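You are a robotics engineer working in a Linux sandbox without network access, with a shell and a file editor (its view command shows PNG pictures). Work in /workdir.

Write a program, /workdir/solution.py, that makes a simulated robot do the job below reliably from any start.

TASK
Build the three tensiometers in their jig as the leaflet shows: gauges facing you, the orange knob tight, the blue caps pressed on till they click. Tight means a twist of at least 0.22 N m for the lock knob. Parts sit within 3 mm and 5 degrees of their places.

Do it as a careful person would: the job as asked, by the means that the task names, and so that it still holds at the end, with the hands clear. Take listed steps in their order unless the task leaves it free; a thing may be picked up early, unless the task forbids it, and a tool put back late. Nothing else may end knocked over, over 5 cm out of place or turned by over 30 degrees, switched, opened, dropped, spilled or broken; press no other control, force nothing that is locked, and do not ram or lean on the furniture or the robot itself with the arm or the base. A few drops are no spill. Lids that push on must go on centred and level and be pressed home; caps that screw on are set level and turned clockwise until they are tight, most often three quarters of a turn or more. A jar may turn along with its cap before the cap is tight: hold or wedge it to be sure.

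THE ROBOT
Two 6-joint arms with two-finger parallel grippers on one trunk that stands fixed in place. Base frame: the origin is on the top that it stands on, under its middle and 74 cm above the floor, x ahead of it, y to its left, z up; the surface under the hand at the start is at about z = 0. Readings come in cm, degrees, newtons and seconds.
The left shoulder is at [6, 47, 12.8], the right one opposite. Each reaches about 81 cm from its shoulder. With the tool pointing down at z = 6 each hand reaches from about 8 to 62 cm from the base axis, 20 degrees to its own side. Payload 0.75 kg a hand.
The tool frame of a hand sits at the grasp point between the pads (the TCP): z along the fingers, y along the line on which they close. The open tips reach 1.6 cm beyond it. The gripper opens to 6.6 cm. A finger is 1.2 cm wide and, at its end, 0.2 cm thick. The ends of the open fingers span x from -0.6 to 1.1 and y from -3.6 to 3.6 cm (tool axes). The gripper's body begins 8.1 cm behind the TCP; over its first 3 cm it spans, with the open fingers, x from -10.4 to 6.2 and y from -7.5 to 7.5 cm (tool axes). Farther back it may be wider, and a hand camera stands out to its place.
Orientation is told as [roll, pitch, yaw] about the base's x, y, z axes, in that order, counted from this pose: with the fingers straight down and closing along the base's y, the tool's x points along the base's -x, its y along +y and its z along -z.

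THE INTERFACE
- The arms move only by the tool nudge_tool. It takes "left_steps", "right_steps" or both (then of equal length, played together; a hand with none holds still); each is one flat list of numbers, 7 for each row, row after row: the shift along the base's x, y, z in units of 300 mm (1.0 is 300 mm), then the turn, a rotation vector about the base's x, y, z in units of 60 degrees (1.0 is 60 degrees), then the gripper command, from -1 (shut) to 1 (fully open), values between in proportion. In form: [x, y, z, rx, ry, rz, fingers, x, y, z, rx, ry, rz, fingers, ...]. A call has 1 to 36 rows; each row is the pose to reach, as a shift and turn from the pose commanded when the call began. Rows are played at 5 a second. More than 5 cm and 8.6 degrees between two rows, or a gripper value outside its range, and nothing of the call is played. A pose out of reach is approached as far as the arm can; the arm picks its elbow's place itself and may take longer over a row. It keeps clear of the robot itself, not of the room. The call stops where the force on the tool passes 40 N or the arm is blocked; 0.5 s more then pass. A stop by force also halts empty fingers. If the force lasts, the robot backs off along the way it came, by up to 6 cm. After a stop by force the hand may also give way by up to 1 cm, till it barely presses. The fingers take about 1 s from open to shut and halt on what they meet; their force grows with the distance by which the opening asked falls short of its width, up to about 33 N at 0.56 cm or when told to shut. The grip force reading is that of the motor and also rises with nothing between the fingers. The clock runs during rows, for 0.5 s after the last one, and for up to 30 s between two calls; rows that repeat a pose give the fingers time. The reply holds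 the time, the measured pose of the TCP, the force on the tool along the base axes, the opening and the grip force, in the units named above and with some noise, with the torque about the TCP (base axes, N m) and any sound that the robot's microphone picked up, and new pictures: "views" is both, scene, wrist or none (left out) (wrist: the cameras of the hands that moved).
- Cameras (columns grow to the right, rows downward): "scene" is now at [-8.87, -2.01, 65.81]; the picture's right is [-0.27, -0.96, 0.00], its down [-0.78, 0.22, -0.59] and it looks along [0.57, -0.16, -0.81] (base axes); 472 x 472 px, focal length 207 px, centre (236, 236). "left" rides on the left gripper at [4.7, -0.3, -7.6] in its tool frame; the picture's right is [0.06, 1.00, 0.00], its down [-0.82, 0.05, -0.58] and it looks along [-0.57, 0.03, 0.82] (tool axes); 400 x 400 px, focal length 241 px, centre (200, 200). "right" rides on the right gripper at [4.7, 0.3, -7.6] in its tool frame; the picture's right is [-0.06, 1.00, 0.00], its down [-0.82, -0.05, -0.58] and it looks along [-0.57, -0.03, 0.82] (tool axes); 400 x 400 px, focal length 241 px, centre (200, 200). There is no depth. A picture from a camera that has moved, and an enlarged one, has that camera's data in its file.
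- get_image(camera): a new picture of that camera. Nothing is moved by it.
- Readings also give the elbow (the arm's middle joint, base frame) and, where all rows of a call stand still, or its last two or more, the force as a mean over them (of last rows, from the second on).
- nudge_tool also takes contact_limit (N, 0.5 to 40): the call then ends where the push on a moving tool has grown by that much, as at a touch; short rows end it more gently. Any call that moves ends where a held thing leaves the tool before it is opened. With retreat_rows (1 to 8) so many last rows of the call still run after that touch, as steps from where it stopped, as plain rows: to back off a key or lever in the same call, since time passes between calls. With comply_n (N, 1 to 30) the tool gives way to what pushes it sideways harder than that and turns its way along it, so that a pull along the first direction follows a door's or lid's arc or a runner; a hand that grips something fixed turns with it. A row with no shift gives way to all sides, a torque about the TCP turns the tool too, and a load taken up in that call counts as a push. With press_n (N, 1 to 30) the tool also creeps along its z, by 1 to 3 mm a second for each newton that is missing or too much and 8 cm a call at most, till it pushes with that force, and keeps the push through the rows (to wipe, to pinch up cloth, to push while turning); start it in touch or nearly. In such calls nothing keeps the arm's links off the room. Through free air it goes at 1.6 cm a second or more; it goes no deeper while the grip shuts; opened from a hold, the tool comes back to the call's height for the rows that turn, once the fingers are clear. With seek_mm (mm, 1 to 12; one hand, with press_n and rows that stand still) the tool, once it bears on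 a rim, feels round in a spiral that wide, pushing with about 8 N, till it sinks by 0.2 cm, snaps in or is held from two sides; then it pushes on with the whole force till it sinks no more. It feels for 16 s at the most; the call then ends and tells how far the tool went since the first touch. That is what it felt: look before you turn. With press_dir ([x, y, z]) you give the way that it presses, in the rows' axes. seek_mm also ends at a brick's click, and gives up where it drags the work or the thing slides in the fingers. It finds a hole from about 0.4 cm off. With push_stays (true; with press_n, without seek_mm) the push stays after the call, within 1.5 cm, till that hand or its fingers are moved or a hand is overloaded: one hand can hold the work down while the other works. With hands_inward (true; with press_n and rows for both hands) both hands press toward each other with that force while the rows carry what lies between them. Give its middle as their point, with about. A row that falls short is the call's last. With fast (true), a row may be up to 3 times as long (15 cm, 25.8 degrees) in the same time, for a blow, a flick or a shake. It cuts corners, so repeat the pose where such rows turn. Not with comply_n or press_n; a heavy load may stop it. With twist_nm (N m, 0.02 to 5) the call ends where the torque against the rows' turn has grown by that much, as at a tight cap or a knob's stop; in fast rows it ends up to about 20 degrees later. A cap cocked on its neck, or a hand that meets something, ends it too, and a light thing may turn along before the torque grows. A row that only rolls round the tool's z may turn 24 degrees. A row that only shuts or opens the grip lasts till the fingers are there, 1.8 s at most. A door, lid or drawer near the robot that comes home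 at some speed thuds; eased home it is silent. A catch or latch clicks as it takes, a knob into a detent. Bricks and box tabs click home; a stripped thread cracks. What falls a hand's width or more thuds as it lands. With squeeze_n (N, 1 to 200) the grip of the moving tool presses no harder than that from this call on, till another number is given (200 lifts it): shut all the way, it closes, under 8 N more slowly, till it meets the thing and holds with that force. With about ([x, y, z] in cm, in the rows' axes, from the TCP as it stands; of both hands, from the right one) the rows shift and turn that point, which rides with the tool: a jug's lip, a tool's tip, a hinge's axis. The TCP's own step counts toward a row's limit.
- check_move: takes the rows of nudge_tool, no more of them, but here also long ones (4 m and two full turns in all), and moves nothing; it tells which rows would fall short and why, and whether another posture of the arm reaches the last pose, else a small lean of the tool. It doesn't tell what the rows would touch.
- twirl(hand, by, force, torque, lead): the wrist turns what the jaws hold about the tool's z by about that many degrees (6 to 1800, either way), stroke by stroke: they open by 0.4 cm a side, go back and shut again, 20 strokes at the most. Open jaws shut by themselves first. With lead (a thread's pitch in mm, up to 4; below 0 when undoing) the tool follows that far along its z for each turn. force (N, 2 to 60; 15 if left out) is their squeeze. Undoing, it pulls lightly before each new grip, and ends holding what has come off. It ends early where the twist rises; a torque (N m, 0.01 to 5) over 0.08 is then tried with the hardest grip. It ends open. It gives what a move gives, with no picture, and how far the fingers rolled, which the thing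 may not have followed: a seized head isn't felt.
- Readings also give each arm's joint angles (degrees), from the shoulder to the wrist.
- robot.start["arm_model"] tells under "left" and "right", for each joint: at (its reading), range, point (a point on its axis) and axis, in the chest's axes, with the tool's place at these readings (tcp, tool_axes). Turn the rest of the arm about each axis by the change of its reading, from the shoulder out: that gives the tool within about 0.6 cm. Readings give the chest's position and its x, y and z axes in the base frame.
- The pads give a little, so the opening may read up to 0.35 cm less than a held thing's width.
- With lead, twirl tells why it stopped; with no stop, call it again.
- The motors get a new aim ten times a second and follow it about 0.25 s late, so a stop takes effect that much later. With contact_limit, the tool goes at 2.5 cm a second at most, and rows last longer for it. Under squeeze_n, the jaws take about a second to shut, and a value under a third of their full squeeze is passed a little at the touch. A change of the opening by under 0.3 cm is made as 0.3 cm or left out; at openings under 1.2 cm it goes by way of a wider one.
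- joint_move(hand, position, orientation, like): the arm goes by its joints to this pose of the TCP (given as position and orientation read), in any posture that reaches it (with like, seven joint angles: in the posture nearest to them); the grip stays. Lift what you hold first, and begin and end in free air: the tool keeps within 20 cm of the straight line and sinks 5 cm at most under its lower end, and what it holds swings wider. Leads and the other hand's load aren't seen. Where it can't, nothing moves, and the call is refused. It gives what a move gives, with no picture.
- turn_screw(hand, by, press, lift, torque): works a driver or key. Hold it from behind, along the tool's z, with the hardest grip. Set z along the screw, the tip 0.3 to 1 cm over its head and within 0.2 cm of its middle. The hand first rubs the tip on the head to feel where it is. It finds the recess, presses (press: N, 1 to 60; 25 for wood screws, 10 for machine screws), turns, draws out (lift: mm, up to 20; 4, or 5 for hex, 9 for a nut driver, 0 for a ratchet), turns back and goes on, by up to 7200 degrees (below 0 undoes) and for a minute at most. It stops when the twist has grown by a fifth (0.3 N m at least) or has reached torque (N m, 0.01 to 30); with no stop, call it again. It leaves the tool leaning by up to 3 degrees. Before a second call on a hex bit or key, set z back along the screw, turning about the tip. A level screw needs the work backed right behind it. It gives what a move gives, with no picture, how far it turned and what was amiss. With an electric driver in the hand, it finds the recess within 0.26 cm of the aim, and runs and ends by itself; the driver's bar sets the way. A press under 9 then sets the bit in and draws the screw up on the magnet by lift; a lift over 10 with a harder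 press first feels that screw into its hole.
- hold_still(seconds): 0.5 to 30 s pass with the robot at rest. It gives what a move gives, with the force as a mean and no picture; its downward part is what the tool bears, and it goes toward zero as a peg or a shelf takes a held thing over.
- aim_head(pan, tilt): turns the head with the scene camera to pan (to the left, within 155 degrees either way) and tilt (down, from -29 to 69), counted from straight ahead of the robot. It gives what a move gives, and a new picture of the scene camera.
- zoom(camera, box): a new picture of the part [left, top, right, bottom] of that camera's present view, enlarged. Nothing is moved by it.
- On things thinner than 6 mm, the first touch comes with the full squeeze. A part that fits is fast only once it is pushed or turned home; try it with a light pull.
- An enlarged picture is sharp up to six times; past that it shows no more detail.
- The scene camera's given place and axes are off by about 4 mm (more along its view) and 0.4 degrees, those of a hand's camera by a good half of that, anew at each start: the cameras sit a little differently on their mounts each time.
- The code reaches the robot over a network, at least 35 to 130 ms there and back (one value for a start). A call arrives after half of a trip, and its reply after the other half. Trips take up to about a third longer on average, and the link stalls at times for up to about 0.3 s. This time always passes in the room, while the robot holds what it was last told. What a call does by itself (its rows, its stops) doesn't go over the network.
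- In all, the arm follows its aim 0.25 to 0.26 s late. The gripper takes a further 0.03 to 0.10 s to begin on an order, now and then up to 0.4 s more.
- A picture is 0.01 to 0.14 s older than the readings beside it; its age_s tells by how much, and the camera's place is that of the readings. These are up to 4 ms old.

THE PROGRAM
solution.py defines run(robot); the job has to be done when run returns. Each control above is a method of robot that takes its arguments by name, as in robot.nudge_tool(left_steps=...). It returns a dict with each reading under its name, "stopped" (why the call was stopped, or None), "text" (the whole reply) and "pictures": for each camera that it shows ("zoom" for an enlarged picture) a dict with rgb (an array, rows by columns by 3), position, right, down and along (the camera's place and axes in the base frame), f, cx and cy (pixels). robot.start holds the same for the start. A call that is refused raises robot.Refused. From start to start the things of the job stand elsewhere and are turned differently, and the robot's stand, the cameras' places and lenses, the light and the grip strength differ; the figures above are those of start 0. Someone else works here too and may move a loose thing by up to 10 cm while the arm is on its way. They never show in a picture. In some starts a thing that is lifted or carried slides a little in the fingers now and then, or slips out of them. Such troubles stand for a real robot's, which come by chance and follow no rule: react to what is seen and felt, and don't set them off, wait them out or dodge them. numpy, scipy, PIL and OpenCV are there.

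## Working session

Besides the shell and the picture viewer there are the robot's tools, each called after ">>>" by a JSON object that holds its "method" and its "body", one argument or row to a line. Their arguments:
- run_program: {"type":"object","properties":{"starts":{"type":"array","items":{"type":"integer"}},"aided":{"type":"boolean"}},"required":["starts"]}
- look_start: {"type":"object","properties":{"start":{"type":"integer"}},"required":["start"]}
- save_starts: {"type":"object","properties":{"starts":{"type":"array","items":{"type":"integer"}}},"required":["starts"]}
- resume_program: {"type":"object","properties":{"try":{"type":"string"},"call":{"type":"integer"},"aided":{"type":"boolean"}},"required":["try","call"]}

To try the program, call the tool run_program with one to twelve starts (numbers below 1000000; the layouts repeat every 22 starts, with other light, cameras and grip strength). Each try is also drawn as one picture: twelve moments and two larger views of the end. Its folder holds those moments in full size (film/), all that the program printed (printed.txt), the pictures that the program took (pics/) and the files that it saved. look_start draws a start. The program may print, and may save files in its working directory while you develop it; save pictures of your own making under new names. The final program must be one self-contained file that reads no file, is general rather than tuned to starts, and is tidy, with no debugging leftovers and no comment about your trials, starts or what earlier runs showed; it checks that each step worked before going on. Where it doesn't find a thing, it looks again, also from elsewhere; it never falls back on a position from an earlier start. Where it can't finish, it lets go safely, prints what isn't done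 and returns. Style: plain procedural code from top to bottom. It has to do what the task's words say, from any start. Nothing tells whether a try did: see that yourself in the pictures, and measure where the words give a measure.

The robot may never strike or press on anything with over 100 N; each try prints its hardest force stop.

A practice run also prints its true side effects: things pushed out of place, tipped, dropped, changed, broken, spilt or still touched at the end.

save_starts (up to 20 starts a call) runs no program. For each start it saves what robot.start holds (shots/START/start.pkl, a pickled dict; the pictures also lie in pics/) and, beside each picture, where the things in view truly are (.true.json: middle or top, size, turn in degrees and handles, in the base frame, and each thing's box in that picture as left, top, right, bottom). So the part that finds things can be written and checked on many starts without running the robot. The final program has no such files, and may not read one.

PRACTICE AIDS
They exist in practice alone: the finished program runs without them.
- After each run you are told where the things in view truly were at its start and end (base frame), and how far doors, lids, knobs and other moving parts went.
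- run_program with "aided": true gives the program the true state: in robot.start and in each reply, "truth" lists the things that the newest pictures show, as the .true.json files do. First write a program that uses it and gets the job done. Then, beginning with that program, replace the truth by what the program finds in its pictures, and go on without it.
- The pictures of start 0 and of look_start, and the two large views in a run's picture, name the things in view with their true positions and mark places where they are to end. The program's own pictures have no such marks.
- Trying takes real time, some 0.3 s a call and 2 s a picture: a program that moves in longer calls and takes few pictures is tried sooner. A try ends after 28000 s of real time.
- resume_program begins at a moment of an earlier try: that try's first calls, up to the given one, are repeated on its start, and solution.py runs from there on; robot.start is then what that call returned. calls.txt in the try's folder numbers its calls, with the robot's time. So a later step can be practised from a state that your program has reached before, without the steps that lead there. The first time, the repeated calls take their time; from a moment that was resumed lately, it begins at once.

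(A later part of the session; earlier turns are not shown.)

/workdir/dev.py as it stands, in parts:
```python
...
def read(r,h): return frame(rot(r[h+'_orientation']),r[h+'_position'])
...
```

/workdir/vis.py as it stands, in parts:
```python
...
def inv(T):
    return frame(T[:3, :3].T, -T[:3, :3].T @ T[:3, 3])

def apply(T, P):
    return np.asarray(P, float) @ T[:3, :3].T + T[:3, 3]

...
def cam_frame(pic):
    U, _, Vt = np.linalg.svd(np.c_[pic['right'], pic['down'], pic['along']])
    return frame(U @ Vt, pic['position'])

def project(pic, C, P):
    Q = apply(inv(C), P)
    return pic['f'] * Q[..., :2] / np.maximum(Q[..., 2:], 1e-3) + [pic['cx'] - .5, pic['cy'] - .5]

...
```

```bash
cd /workdir; cat > tmp/grip.py <<'EOF'
import sys; sys.path.insert(0,'/workdir')
from dev import *
from PIL import Image
import glob
D=sorted(glob.glob('runs/*'))[-1]; L=pickle.load(open(D+'/log.pkl','rb')); ims=[]
for l in L:
    if 'left_position' in l['r']: last=l['r']
    for c,p in l['r'].get('pictures',{}).items():
        if c=='zoom':
            im=cv2.resize((255*(p['rgb']/255.)**.55).astype('u1'),(640,640),interpolation=cv2.INTER_CUBIC); s=640/p['rgb'].shape[0]; T=read(last,'right')
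            if l['args']['camera']=='left' or 1:
                for z in (0,-4,-8,-12,-16):
                    for a in range(-10,11,2):
                        for P,col in(((a,0,z),(255,0,0)),((0,a,z),(0,255,0))):
                            u=(project(p,cam_frame(p),apply(T,P))+.5)*s; cv2.circle(im,tuple(u.astype(int)),2,col,-1)
            ims.append(im)
        elif c=='right' and l['n']>0: print(l['n'],last['right_finger_gap'])
ims=[ims[i] for i in (0,1,3,4,5,6)]
Image.fromarray(np.vstack([np.hstack(ims[:3]),np.hstack(ims[3:])])).save('tmp/a.png')
ims=[]
for i in (3,5,6,8):
    im=cv2.resize((255*(L[i]['r']['pictures']['right']['rgb']/255.)**.6).astype('u1'),(800,800),interpolation=cv2.INTER_CUBIC)
    for k in range(0,800,100): im[k,::4]=(255,0,0); im[::4,k]=(255,0,0)
    ims.append(im)
Image.fromarray(np.vstack([np.hstack(ims[:2]),np.hstack(ims[2:])])).save('tmp/b.png')
p=L[3]['r']['pictures']['right']; print(np.round(inv(read(L[3]['r'],'right'))@cam_frame(p),3),p['f'])
for i in range(0,22,3):
    s=pickle.load(open(f'shots/{i}/start.pkl','rb')); print(i,[(np.round((inv(read(s,h))@cam_frame(s['pictures'][h]))[:3,2:].T.ravel(),2).tolist(),s['pictures'][h]['f']) for h in('left','right')])
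EOF
python3 tmp/grip.py
```

```text
3 6.6
4 5.0
5 3.3
6 2.2
7 1.0
8 0.0
9 3.3Traceback (most recent call last):
  File "/workdir/tmp/grip.py", line 18, in <module>
    ims=[ims[i] for i in (0,1,3,4,5,6)]
         ~~~^^^
IndexError: list index out of range
```

View /workdir/tmp/a.png

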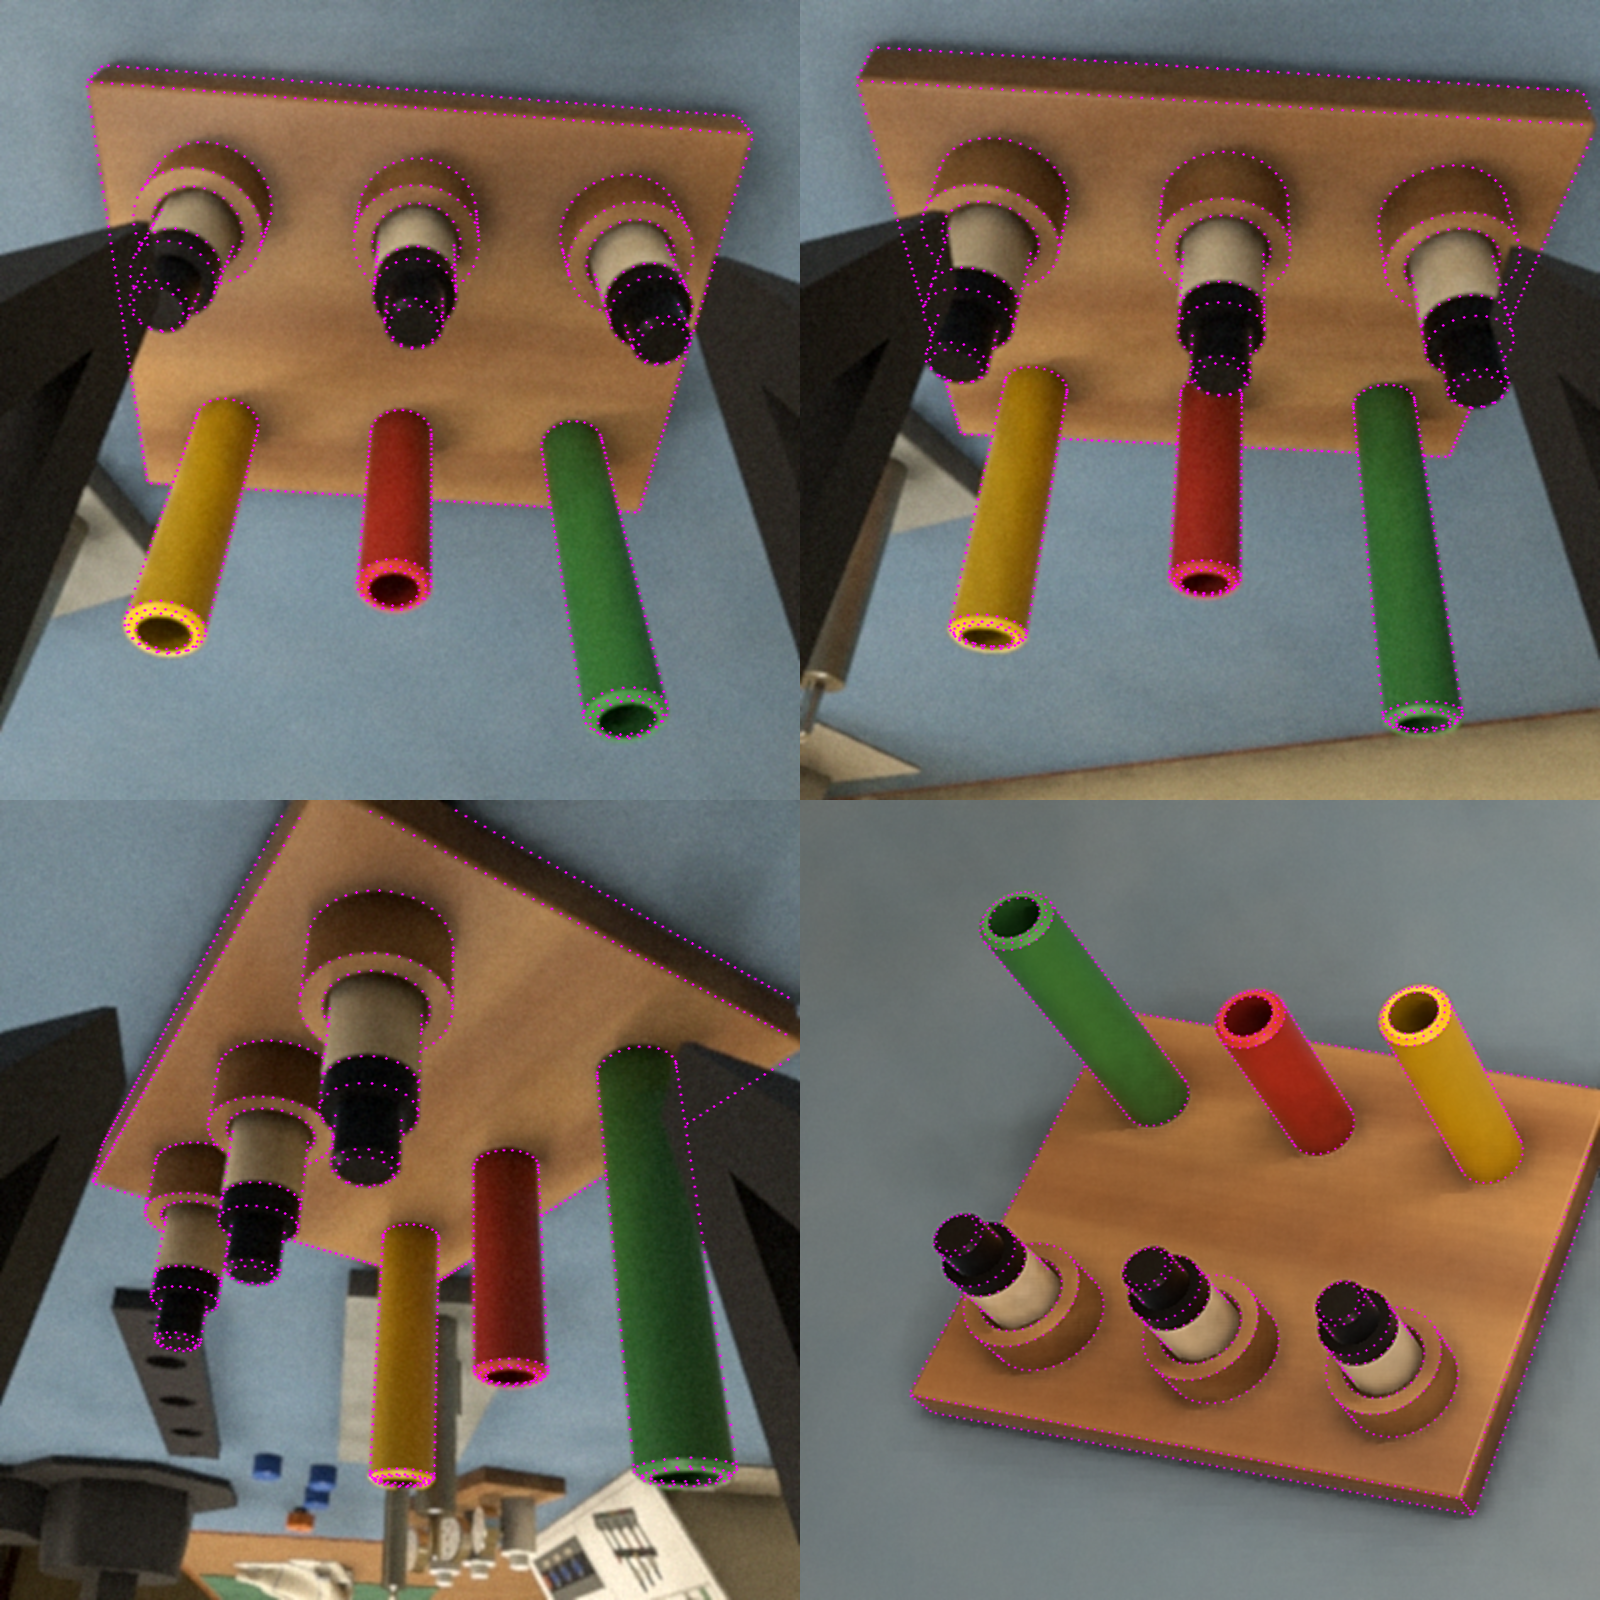

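View /workdir/tmp/b.png

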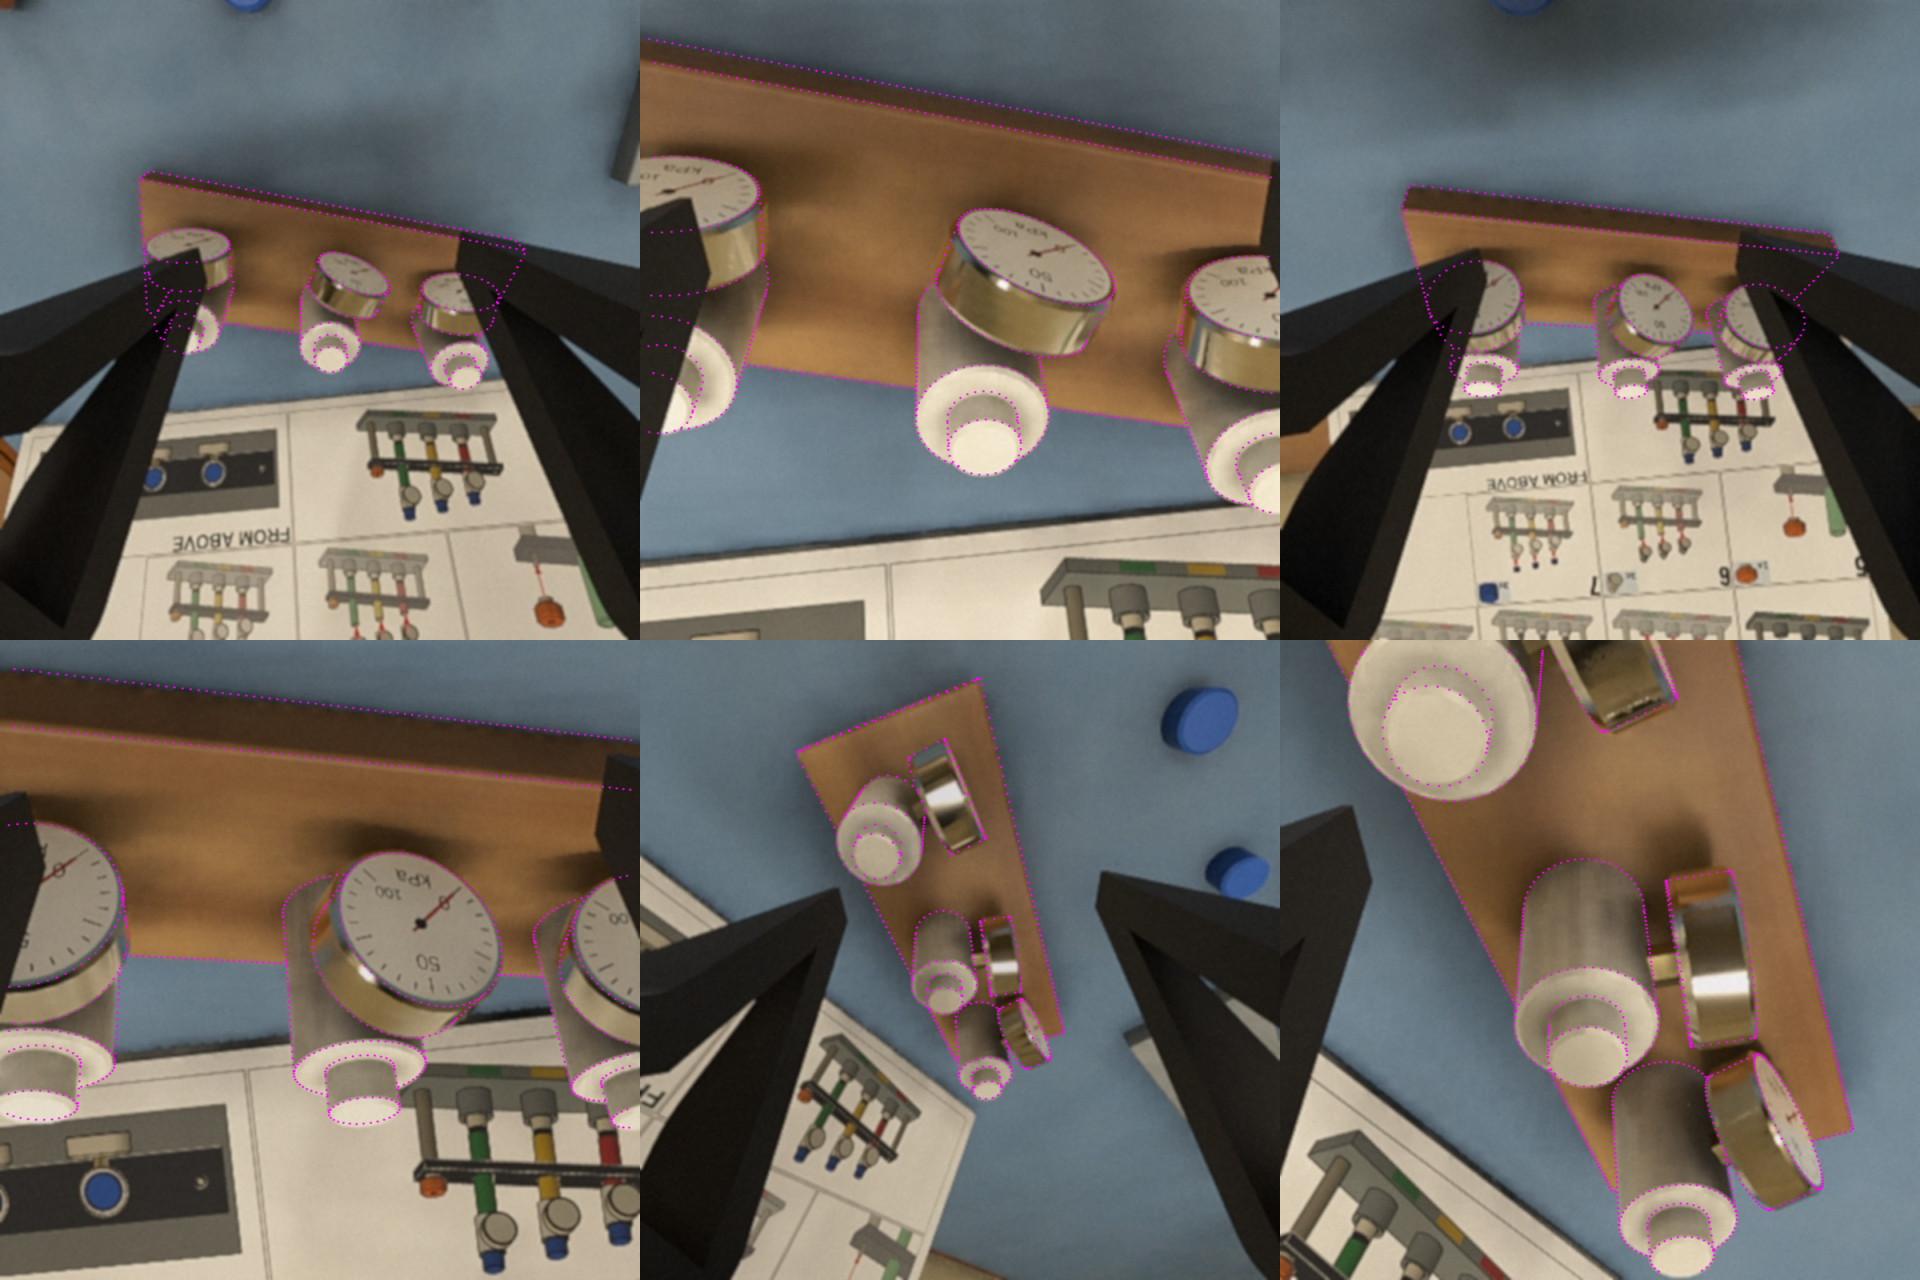

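```bash
cd /workdir && ls -la . tmp runs && cat vis.py dev.py
```

```text
.:
total 52
drwxr-xr-x  8 agent agent 4096 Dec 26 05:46 .
drwxr-xr-x 22 root  root  4096 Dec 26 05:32 ..
drwxr-xr-x  2 agent agent 4096 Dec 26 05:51 __pycache__
-rw-r--r--  1 agent agent 3454 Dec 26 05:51 dev.py
drwxr-xr-x  2 agent agent 4096 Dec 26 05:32 pics
drwxr-xr-x 10 agent agent 4096 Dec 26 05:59 runs
drwxr-xr-x 24 agent agent 4096 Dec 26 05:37 shots
-rw-r--r--  1 agent agent 1220 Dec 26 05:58 solution.py
drwxr-xr-x  3 agent agent 4096 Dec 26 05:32 start0
-rw-r--r--  1 agent agent  678 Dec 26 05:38 tile.py
drwxr-xr-x  2 agent agent 4096 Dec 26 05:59 tmp
-rw-r--r--  1 agent agent 6257 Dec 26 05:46 vis.py

runs:
total 40
drwxr-xr-x 10 agent agent 4096 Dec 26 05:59 .
drwxr-xr-x  8 agent agent 4096 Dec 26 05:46 ..
drwxr-xr-x  4 agent agent 4096 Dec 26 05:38 003_start0
drwxr-xr-x  4 agent agent 4096 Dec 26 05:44 004_start0
drwxr-xr-x  4 agent agent 4096 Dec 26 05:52 005_start0
drwxr-xr-x  4 agent agent 4096 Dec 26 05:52 005_start1
drwxr-xr-x  4 agent agent 4096 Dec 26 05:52 005_start2
drwxr-xr-x  4 agent agent 4096 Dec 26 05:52 005_start3
drwxr-xr-x  4 agent agent 4096 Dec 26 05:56 006_start1
drwxr-xr-x  4 agent agent 4096 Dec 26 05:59 007_start1

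tmp:
total 8600
drwxr-xr-x 2 agent agent    4096 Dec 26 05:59 .
drwxr-xr-x 8 agent agent    4096 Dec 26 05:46 ..
-rw-r--r-- 1 agent agent 2693814 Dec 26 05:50 a.png
-rw-r--r-- 1 agent agent 3522560 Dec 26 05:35 all.png
-rw-r--r-- 1 agent agent    1539 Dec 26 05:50 armfit.py
-rw-r--r-- 1 agent agent 2516648 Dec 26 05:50 b.png
-rw-r--r-- 1 agent agent    5856 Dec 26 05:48 ba.py
-rw-r--r-- 1 agent agent    1537 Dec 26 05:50 dead.py
-rw-r--r-- 1 agent agent    1046 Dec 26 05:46 geo1.py
-rw-r--r-- 1 agent agent    7375 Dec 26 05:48 geo2.pkl
-rw-r--r-- 1 agent agent    1635 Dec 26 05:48 geo2.py
-rw-r--r-- 1 agent agent    7451 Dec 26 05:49 geo3.pkl
-rw-r--r-- 1 agent agent    2105 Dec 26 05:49 geo3.py
-rw-r--r-- 1 agent agent    1307 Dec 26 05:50 geo4.pkl
-rw-r--r-- 1 agent agent    2600 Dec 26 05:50 geo4.py
-rw-r--r-- 1 agent agent    1676 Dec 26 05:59 grip.py
-rw-r--r-- 1 agent agent    1658 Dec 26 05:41 jigpos.py
import numpy as np, cv2
from scipy.spatial.transform import Rotation as Rot

Z = np.array([0., 0., 1.])

def turn(rotvec):
    return Rot.from_rotvec(rotvec).as_matrix()

def frame(R=np.eye(3), p=(0, 0, 0)):
    T = np.eye(4); T[:3, :3] = R; T[:3, 3] = p
    return T

def standing(x, y, z, yaw=0.):
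    return frame(turn(Z * yaw), (x, y, z))

def inv(T):
    return frame(T[:3, :3].T, -T[:3, :3].T @ T[:3, 3])

def apply(T, P):
    return np.asarray(P, float) @ T[:3, :3].T + T[:3, 3]

def nudged(T, d):
    return frame(turn(d[3:]) @ T[:3, :3], T[:3, 3] + d[:3])

def gap(A, B):
    return np.r_[A[:3, 3] - B[:3, 3], Rot.from_matrix(A[:3, :3] @ B[:3, :3].T).as_rotvec()]

def rod(r, z0, z1, at=(0, 0), bore=0., rings=None, sides=True, base=np.eye(4)):
    """A cylinder or tube along z; rings are the (radius, z) of its visible circles."""
    return dict(kind='rod', T=base @ frame(p=(at[0], at[1], 0)), r=r, z=(z0, z1), bore=bore, sides=sides,
                rings=[(r, z0), (r, z1)] if rings is None else rings)

def block(lo, hi, edges=True, base=np.eye(4)):
    return dict(kind='block', T=base, lo=np.array(lo, float), hi=np.array(hi, float), edges=edges)

def outline(shape, eye, step):
    P, D, K = [], [], []
    def line(T, a, b):
        n = max(2, int(np.linalg.norm(b - a) / step))
        P.append(apply(T, a + np.outer((np.arange(n) + .5) / n, b - a)))
        D.append(np.tile(T[:3, :3] @ (b - a) / np.linalg.norm(b - a), (n, 1)))
    for s in shape:
        T = s['T']
        if s['kind'] == 'rod':
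            for r, z in s['rings']:
                n = max(10, int(2 * np.pi * r / step))
                a = np.arange(n) * 2 * np.pi / n
                P.append(apply(T, np.c_[r * np.cos(a), r * np.sin(a), np.full(n, z)]))
                D.append(np.c_[-np.sin(a), np.cos(a), np.zeros(n)] @ T[:3, :3].T)
            e = apply(inv(T), eye)
            if s['sides']:
                for sign in (-1, 1):
                    a = np.arctan2(e[1], e[0]) + sign * np.arccos(min(1, s['r'] / np.hypot(e[0], e[1])))
                    line(T, *[np.array([s['r'] * np.cos(a), s['r'] * np.sin(a), z]) for z in s['z']])
        elif s['edges']:
            for k in range(3):
                for i in (0, 1):
                    for j in (0, 1):
                        a = s['lo'].copy()
                        a[k - 1] = (s['lo'], s['hi'])[i][k - 1]; a[k - 2] = (s['lo'], s['hi'])[j][k - 2]
                        b = a.copy(); b[k] = s['hi'][k]
                        line(T, a, b)
    K = np.concatenate([np.full(len(p), k) for k, p in enumerate(P)])
    return np.vstack(P), np.vstack(D), K

def hidden(P, eye, shape, grow=-0.02):
    """Which of the points P the shape hides from the eye (all in the shape's frame)."""
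    out = np.zeros(len(P), bool)
    for s in shape:
        Ti = inv(s['T']); e = apply(Ti, eye); d = apply(Ti, P) - e
        d[np.abs(d) < 1e-9] = 1e-9
        if s['kind'] == 'block':
            a, b = (s['lo'] - grow - e) / d, (s['hi'] + grow - e) / d
            t0, t1 = np.minimum(a, b).max(1), np.maximum(a, b).min(1)
            out |= np.maximum(t0, 0) < np.minimum(t1, 1)
            continue
        A = d[:, 0] ** 2 + d[:, 1] ** 2; mid = -(d[:, :2] @ e[:2]) / A
        def half(r): return np.sqrt(np.maximum(mid ** 2 - (e[:2] @ e[:2] - r * r) / A, 0))
        a, b = (s['z'][0] - grow - e[2]) / d[:, 2], (s['z'][1] + grow - e[2]) / d[:, 2]
        h = half(s['r'] + grow)
        t0 = np.maximum(np.maximum(np.minimum(a, b), mid - h), 0)
        t1 = np.minimum(np.minimum(np.maximum(a, b), mid + h), 1)
        hit = t0 < t1
        if s['bore']:
            h = half(s['bore'] - grow)
            hit &= (t0 < mid - h) | (t1 > mid + h)
        out |= hit
    return out

def cam_frame(pic):
    U, _, Vt = np.linalg.svd(np.c_[pic['right'], pic['down'], pic['along']])
    return frame(U @ Vt, pic['position'])

def project(pic, C, P):
    Q = apply(inv(C), P)
    return pic['f'] * Q[..., :2] / np.maximum(Q[..., 2:], 1e-3) + [pic['cx'] - .5, pic['cy'] - .5]

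def prepared(pic):
    if 'im' not in pic:
        pic['im'] = cv2.GaussianBlur(np.log(pic['rgb'].astype(np.float32) + 25), (0, 0), 0.7)
    return pic['im']

def profiles(pic, uv, n, reach):
    """Edge strength along each normal, in half pixels from -reach to reach."""
    s = np.arange(-2 * reach - 2, 2 * reach + 3) / 2
    t = np.c_[-n[:, 1], n[:, 0]]
    acc = 0
    for k in (-1.5, 0, 1.5):
        g = (uv + k * t)[:, None] + s[None, :, None] * n[:, None]
        acc = acc + cv2.remap(prepared(pic), g[..., 0].astype('f4'), g[..., 1].astype('f4'), cv2.INTER_CUBIC, borderMode=cv2.BORDER_REPLICATE) / 3
    return np.linalg.norm(acc[:, 2:] - acc[:, :-2], axis=2)

def nearest_edges(pic, uv, n, reach):
    g = profiles(pic, uv, n, reach)
    s = np.arange(-2 * reach, 2 * reach + 1) / 2
    mid = g[:, 1:-1]
    peak = (mid >= g[:, :-2]) & (mid > g[:, 2:]) & (mid > 0.035)
    score = np.where(peak, np.sqrt(mid) * np.exp(-(s / (0.8 * reach)) ** 2), 0)
    k = score.argmax(1); i = np.arange(len(k))
    a, b, c = g[i, k], g[i, k + 1], g[i, k + 2]
    off = s[k] + 0.25 * (a - c) / np.minimum(a - 2 * b + c, -1e-6)
    return np.where(score[i, k] > 0, off, 0), np.where(score[i, k] > 0, b, 0)

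def samples(pic, C, shape, T, blockers, px=4.):
    eye = apply(inv(T), C[:3, 3])
    P, D, K = outline(shape, eye, px * np.linalg.norm(eye) / pic['f'])
    W = apply(T, P); D = D @ T[:3, :3].T
    uv = project(pic, C, W)
    ok = (uv.min(1) > 4) & (uv.max(1) < pic['rgb'].shape[0] - 5) & (apply(inv(C), W)[:, 2] > 1)
    for other, To, grow in blockers:
        ok[ok] &= ~hidden(apply(inv(To), W[ok]), apply(inv(To), C[:3, 3]), other, grow)
    t = project(pic, C, W + 0.01 * D) - uv
    n = np.c_[t[:, 1], -t[:, 0]] / (np.linalg.norm(t, axis=1, keepdims=True) + 1e-12)
    return W, uv, n, ok, K

def draw(pic, C, bodies, extra=(), scale=2):
    im = cv2.resize(pic['rgb'], None, fx=scale, fy=scale, interpolation=cv2.INTER_CUBIC)
    bl = [(s, T, -0.02) for s, T in bodies] + list(extra)
    for s, T in bodies:
        W, uv, n, ok, K = samples(pic, C, s, T, bl)
        for u in uv[ok]:
            cv2.circle(im, tuple(np.round(((u + .5) * scale - .5) * 16).astype(int)), 12, (255, 0, 255), -1, cv2.LINE_AA, 4)
    return im
import numpy as np, pickle, time
from scipy.spatial.transform import Rotation as Rot
R0 = np.diag([-1., 1., -1.])
LOG = []
class Rec:
    def __init__(s, robot):
        s.robot = robot; s.start = robot.start; s.last = robot.start; s.Refused = robot.Refused; s.n = 0
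        LOG.append(dict(call='start', args={}, r=robot.start, n=0))
    def __getattr__(s, name):
        def f(**kw):
            t = time.time()
            s.n += 1
            r = getattr(s.robot, name)(**kw)
            if 'left_position' in r: s.last = r
            LOG.append(dict(call=name, args=kw, r=r, n=s.n, real=time.time() - t))
            return r
        return f
def dump():
    pickle.dump(LOG, open('log.pkl', 'wb'))
def rot(rpy): return Rot.from_euler('xyz', rpy, degrees=True).as_matrix() @ R0
def rpy(R): return Rot.from_matrix(R @ R0).as_euler('xyz', degrees=True)
def pose(r, hand): return np.array(r[hand + '_position']), rot(r[hand + '_orientation'])
def tool(az, lean, roll=0):
    return Rot.from_euler('z', az, degrees=True).as_matrix() @ Rot.from_euler('y', -lean, degrees=True).as_matrix() @ Rot.from_euler('z', roll, degrees=True).as_matrix() @ R0
GRIP = {'left': 1., 'right': 1.}
def rows(dp, rv, g, step=3.0, turn=7.0, hold=0):
    n = max(1, int(np.ceil(max(np.linalg.norm(dp) / step, np.degrees(np.linalg.norm(rv)) / turn))))
    out = []
    for k in list(range(1, n + 1)) + [n] * hold:
        out += list(np.array(dp) * k / n / 30) + list(np.degrees(rv) * k / n / 60) + [g]
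    return [float(x) for x in out]
def shift(rb, hand, dp, rv=(0, 0, 0), step=3.0, hold=0, **kw):
    return rb.nudge_tool(**{hand + '_steps': rows(np.array(dp, float), np.array(rv, float), GRIP[hand], step=step, hold=hold)}, **kw)
def go(rb, hand, p, R, step=3.0, hold=1, **kw):
    p0, Ra = pose(rb.last, hand)
    return shift(rb, hand, np.array(p) - p0, Rot.from_matrix(R @ Ra.T).as_rotvec(), step=step, hold=hold, **kw)
def look_at(target, az, lean, dist):
    R = tool(az, lean)
    along = R @ np.array([-0.57, 0, 0.82]); cam = np.array(target) - dist * along
    return cam - R @ np.array([4.7, 0, -7.6]), R
def px(p, P):
    d = np.array(P) - p['position']
    return p['cx'] + p['f'] * (d @ p['right']) / (d @ p['along']), p['cy'] + p['f'] * (d @ p['down']) / (d @ p['along'])
def zoom_at(rb, cam, pic, P, w):
    u, v = px(pic, P); n = pic['rgb'].shape[0]
    u = int(np.clip(u, w, n - w)); v = int(np.clip(v, w, n - w))
    return rb.zoom(camera=cam, box=[u - w, v - w, u + w, v + w])
from vis import *
J6=[0,1,3,4,5,6]
def chain(st,h,q):
    m=st['arm_model'][h]; T=frame(p=st['chest position']); A=[];P=[]
    for i,k in enumerate(J6):
        a=np.array(m['axis'][k]); a/=np.linalg.norm(a); p=np.array(m['point'][k])
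        A.append(T[:3,:3]@a); P.append(apply(T,p))
        R=turn(a*np.radians(q[i]-m['at'][k])); T=T@frame(R,p-R@p)
    U,_,Vt=np.linalg.svd(np.array(m['tool_axes']).T)
    T=T@frame(U@Vt,m['tcp']); A=np.array(A); P=np.array(P)
    return T,np.r_[np.cross(A,T[:3,3]-P).T,A.T]
def ik(st,h,T,q):
    q=np.array(q,float)
    for _ in range(10):
        F,J=chain(st,h,q); q+=np.degrees(np.linalg.solve(J,gap(T,F)))
    return q
def read(r,h): return frame(rot(r[h+'_orientation']),r[h+'_position'])
def qread(st,r,h): return ik(st,h,read(r,h),np.array(r[h+'_joint angles'])[J6])
def steps(cmd,poses,g):
    out=[]
    for T in poses:
        d=gap(T,cmd); out+=list(d[:3]/30)+list(np.degrees(d[3:])/60)+[g]
    return [float(x) for x in out]
```

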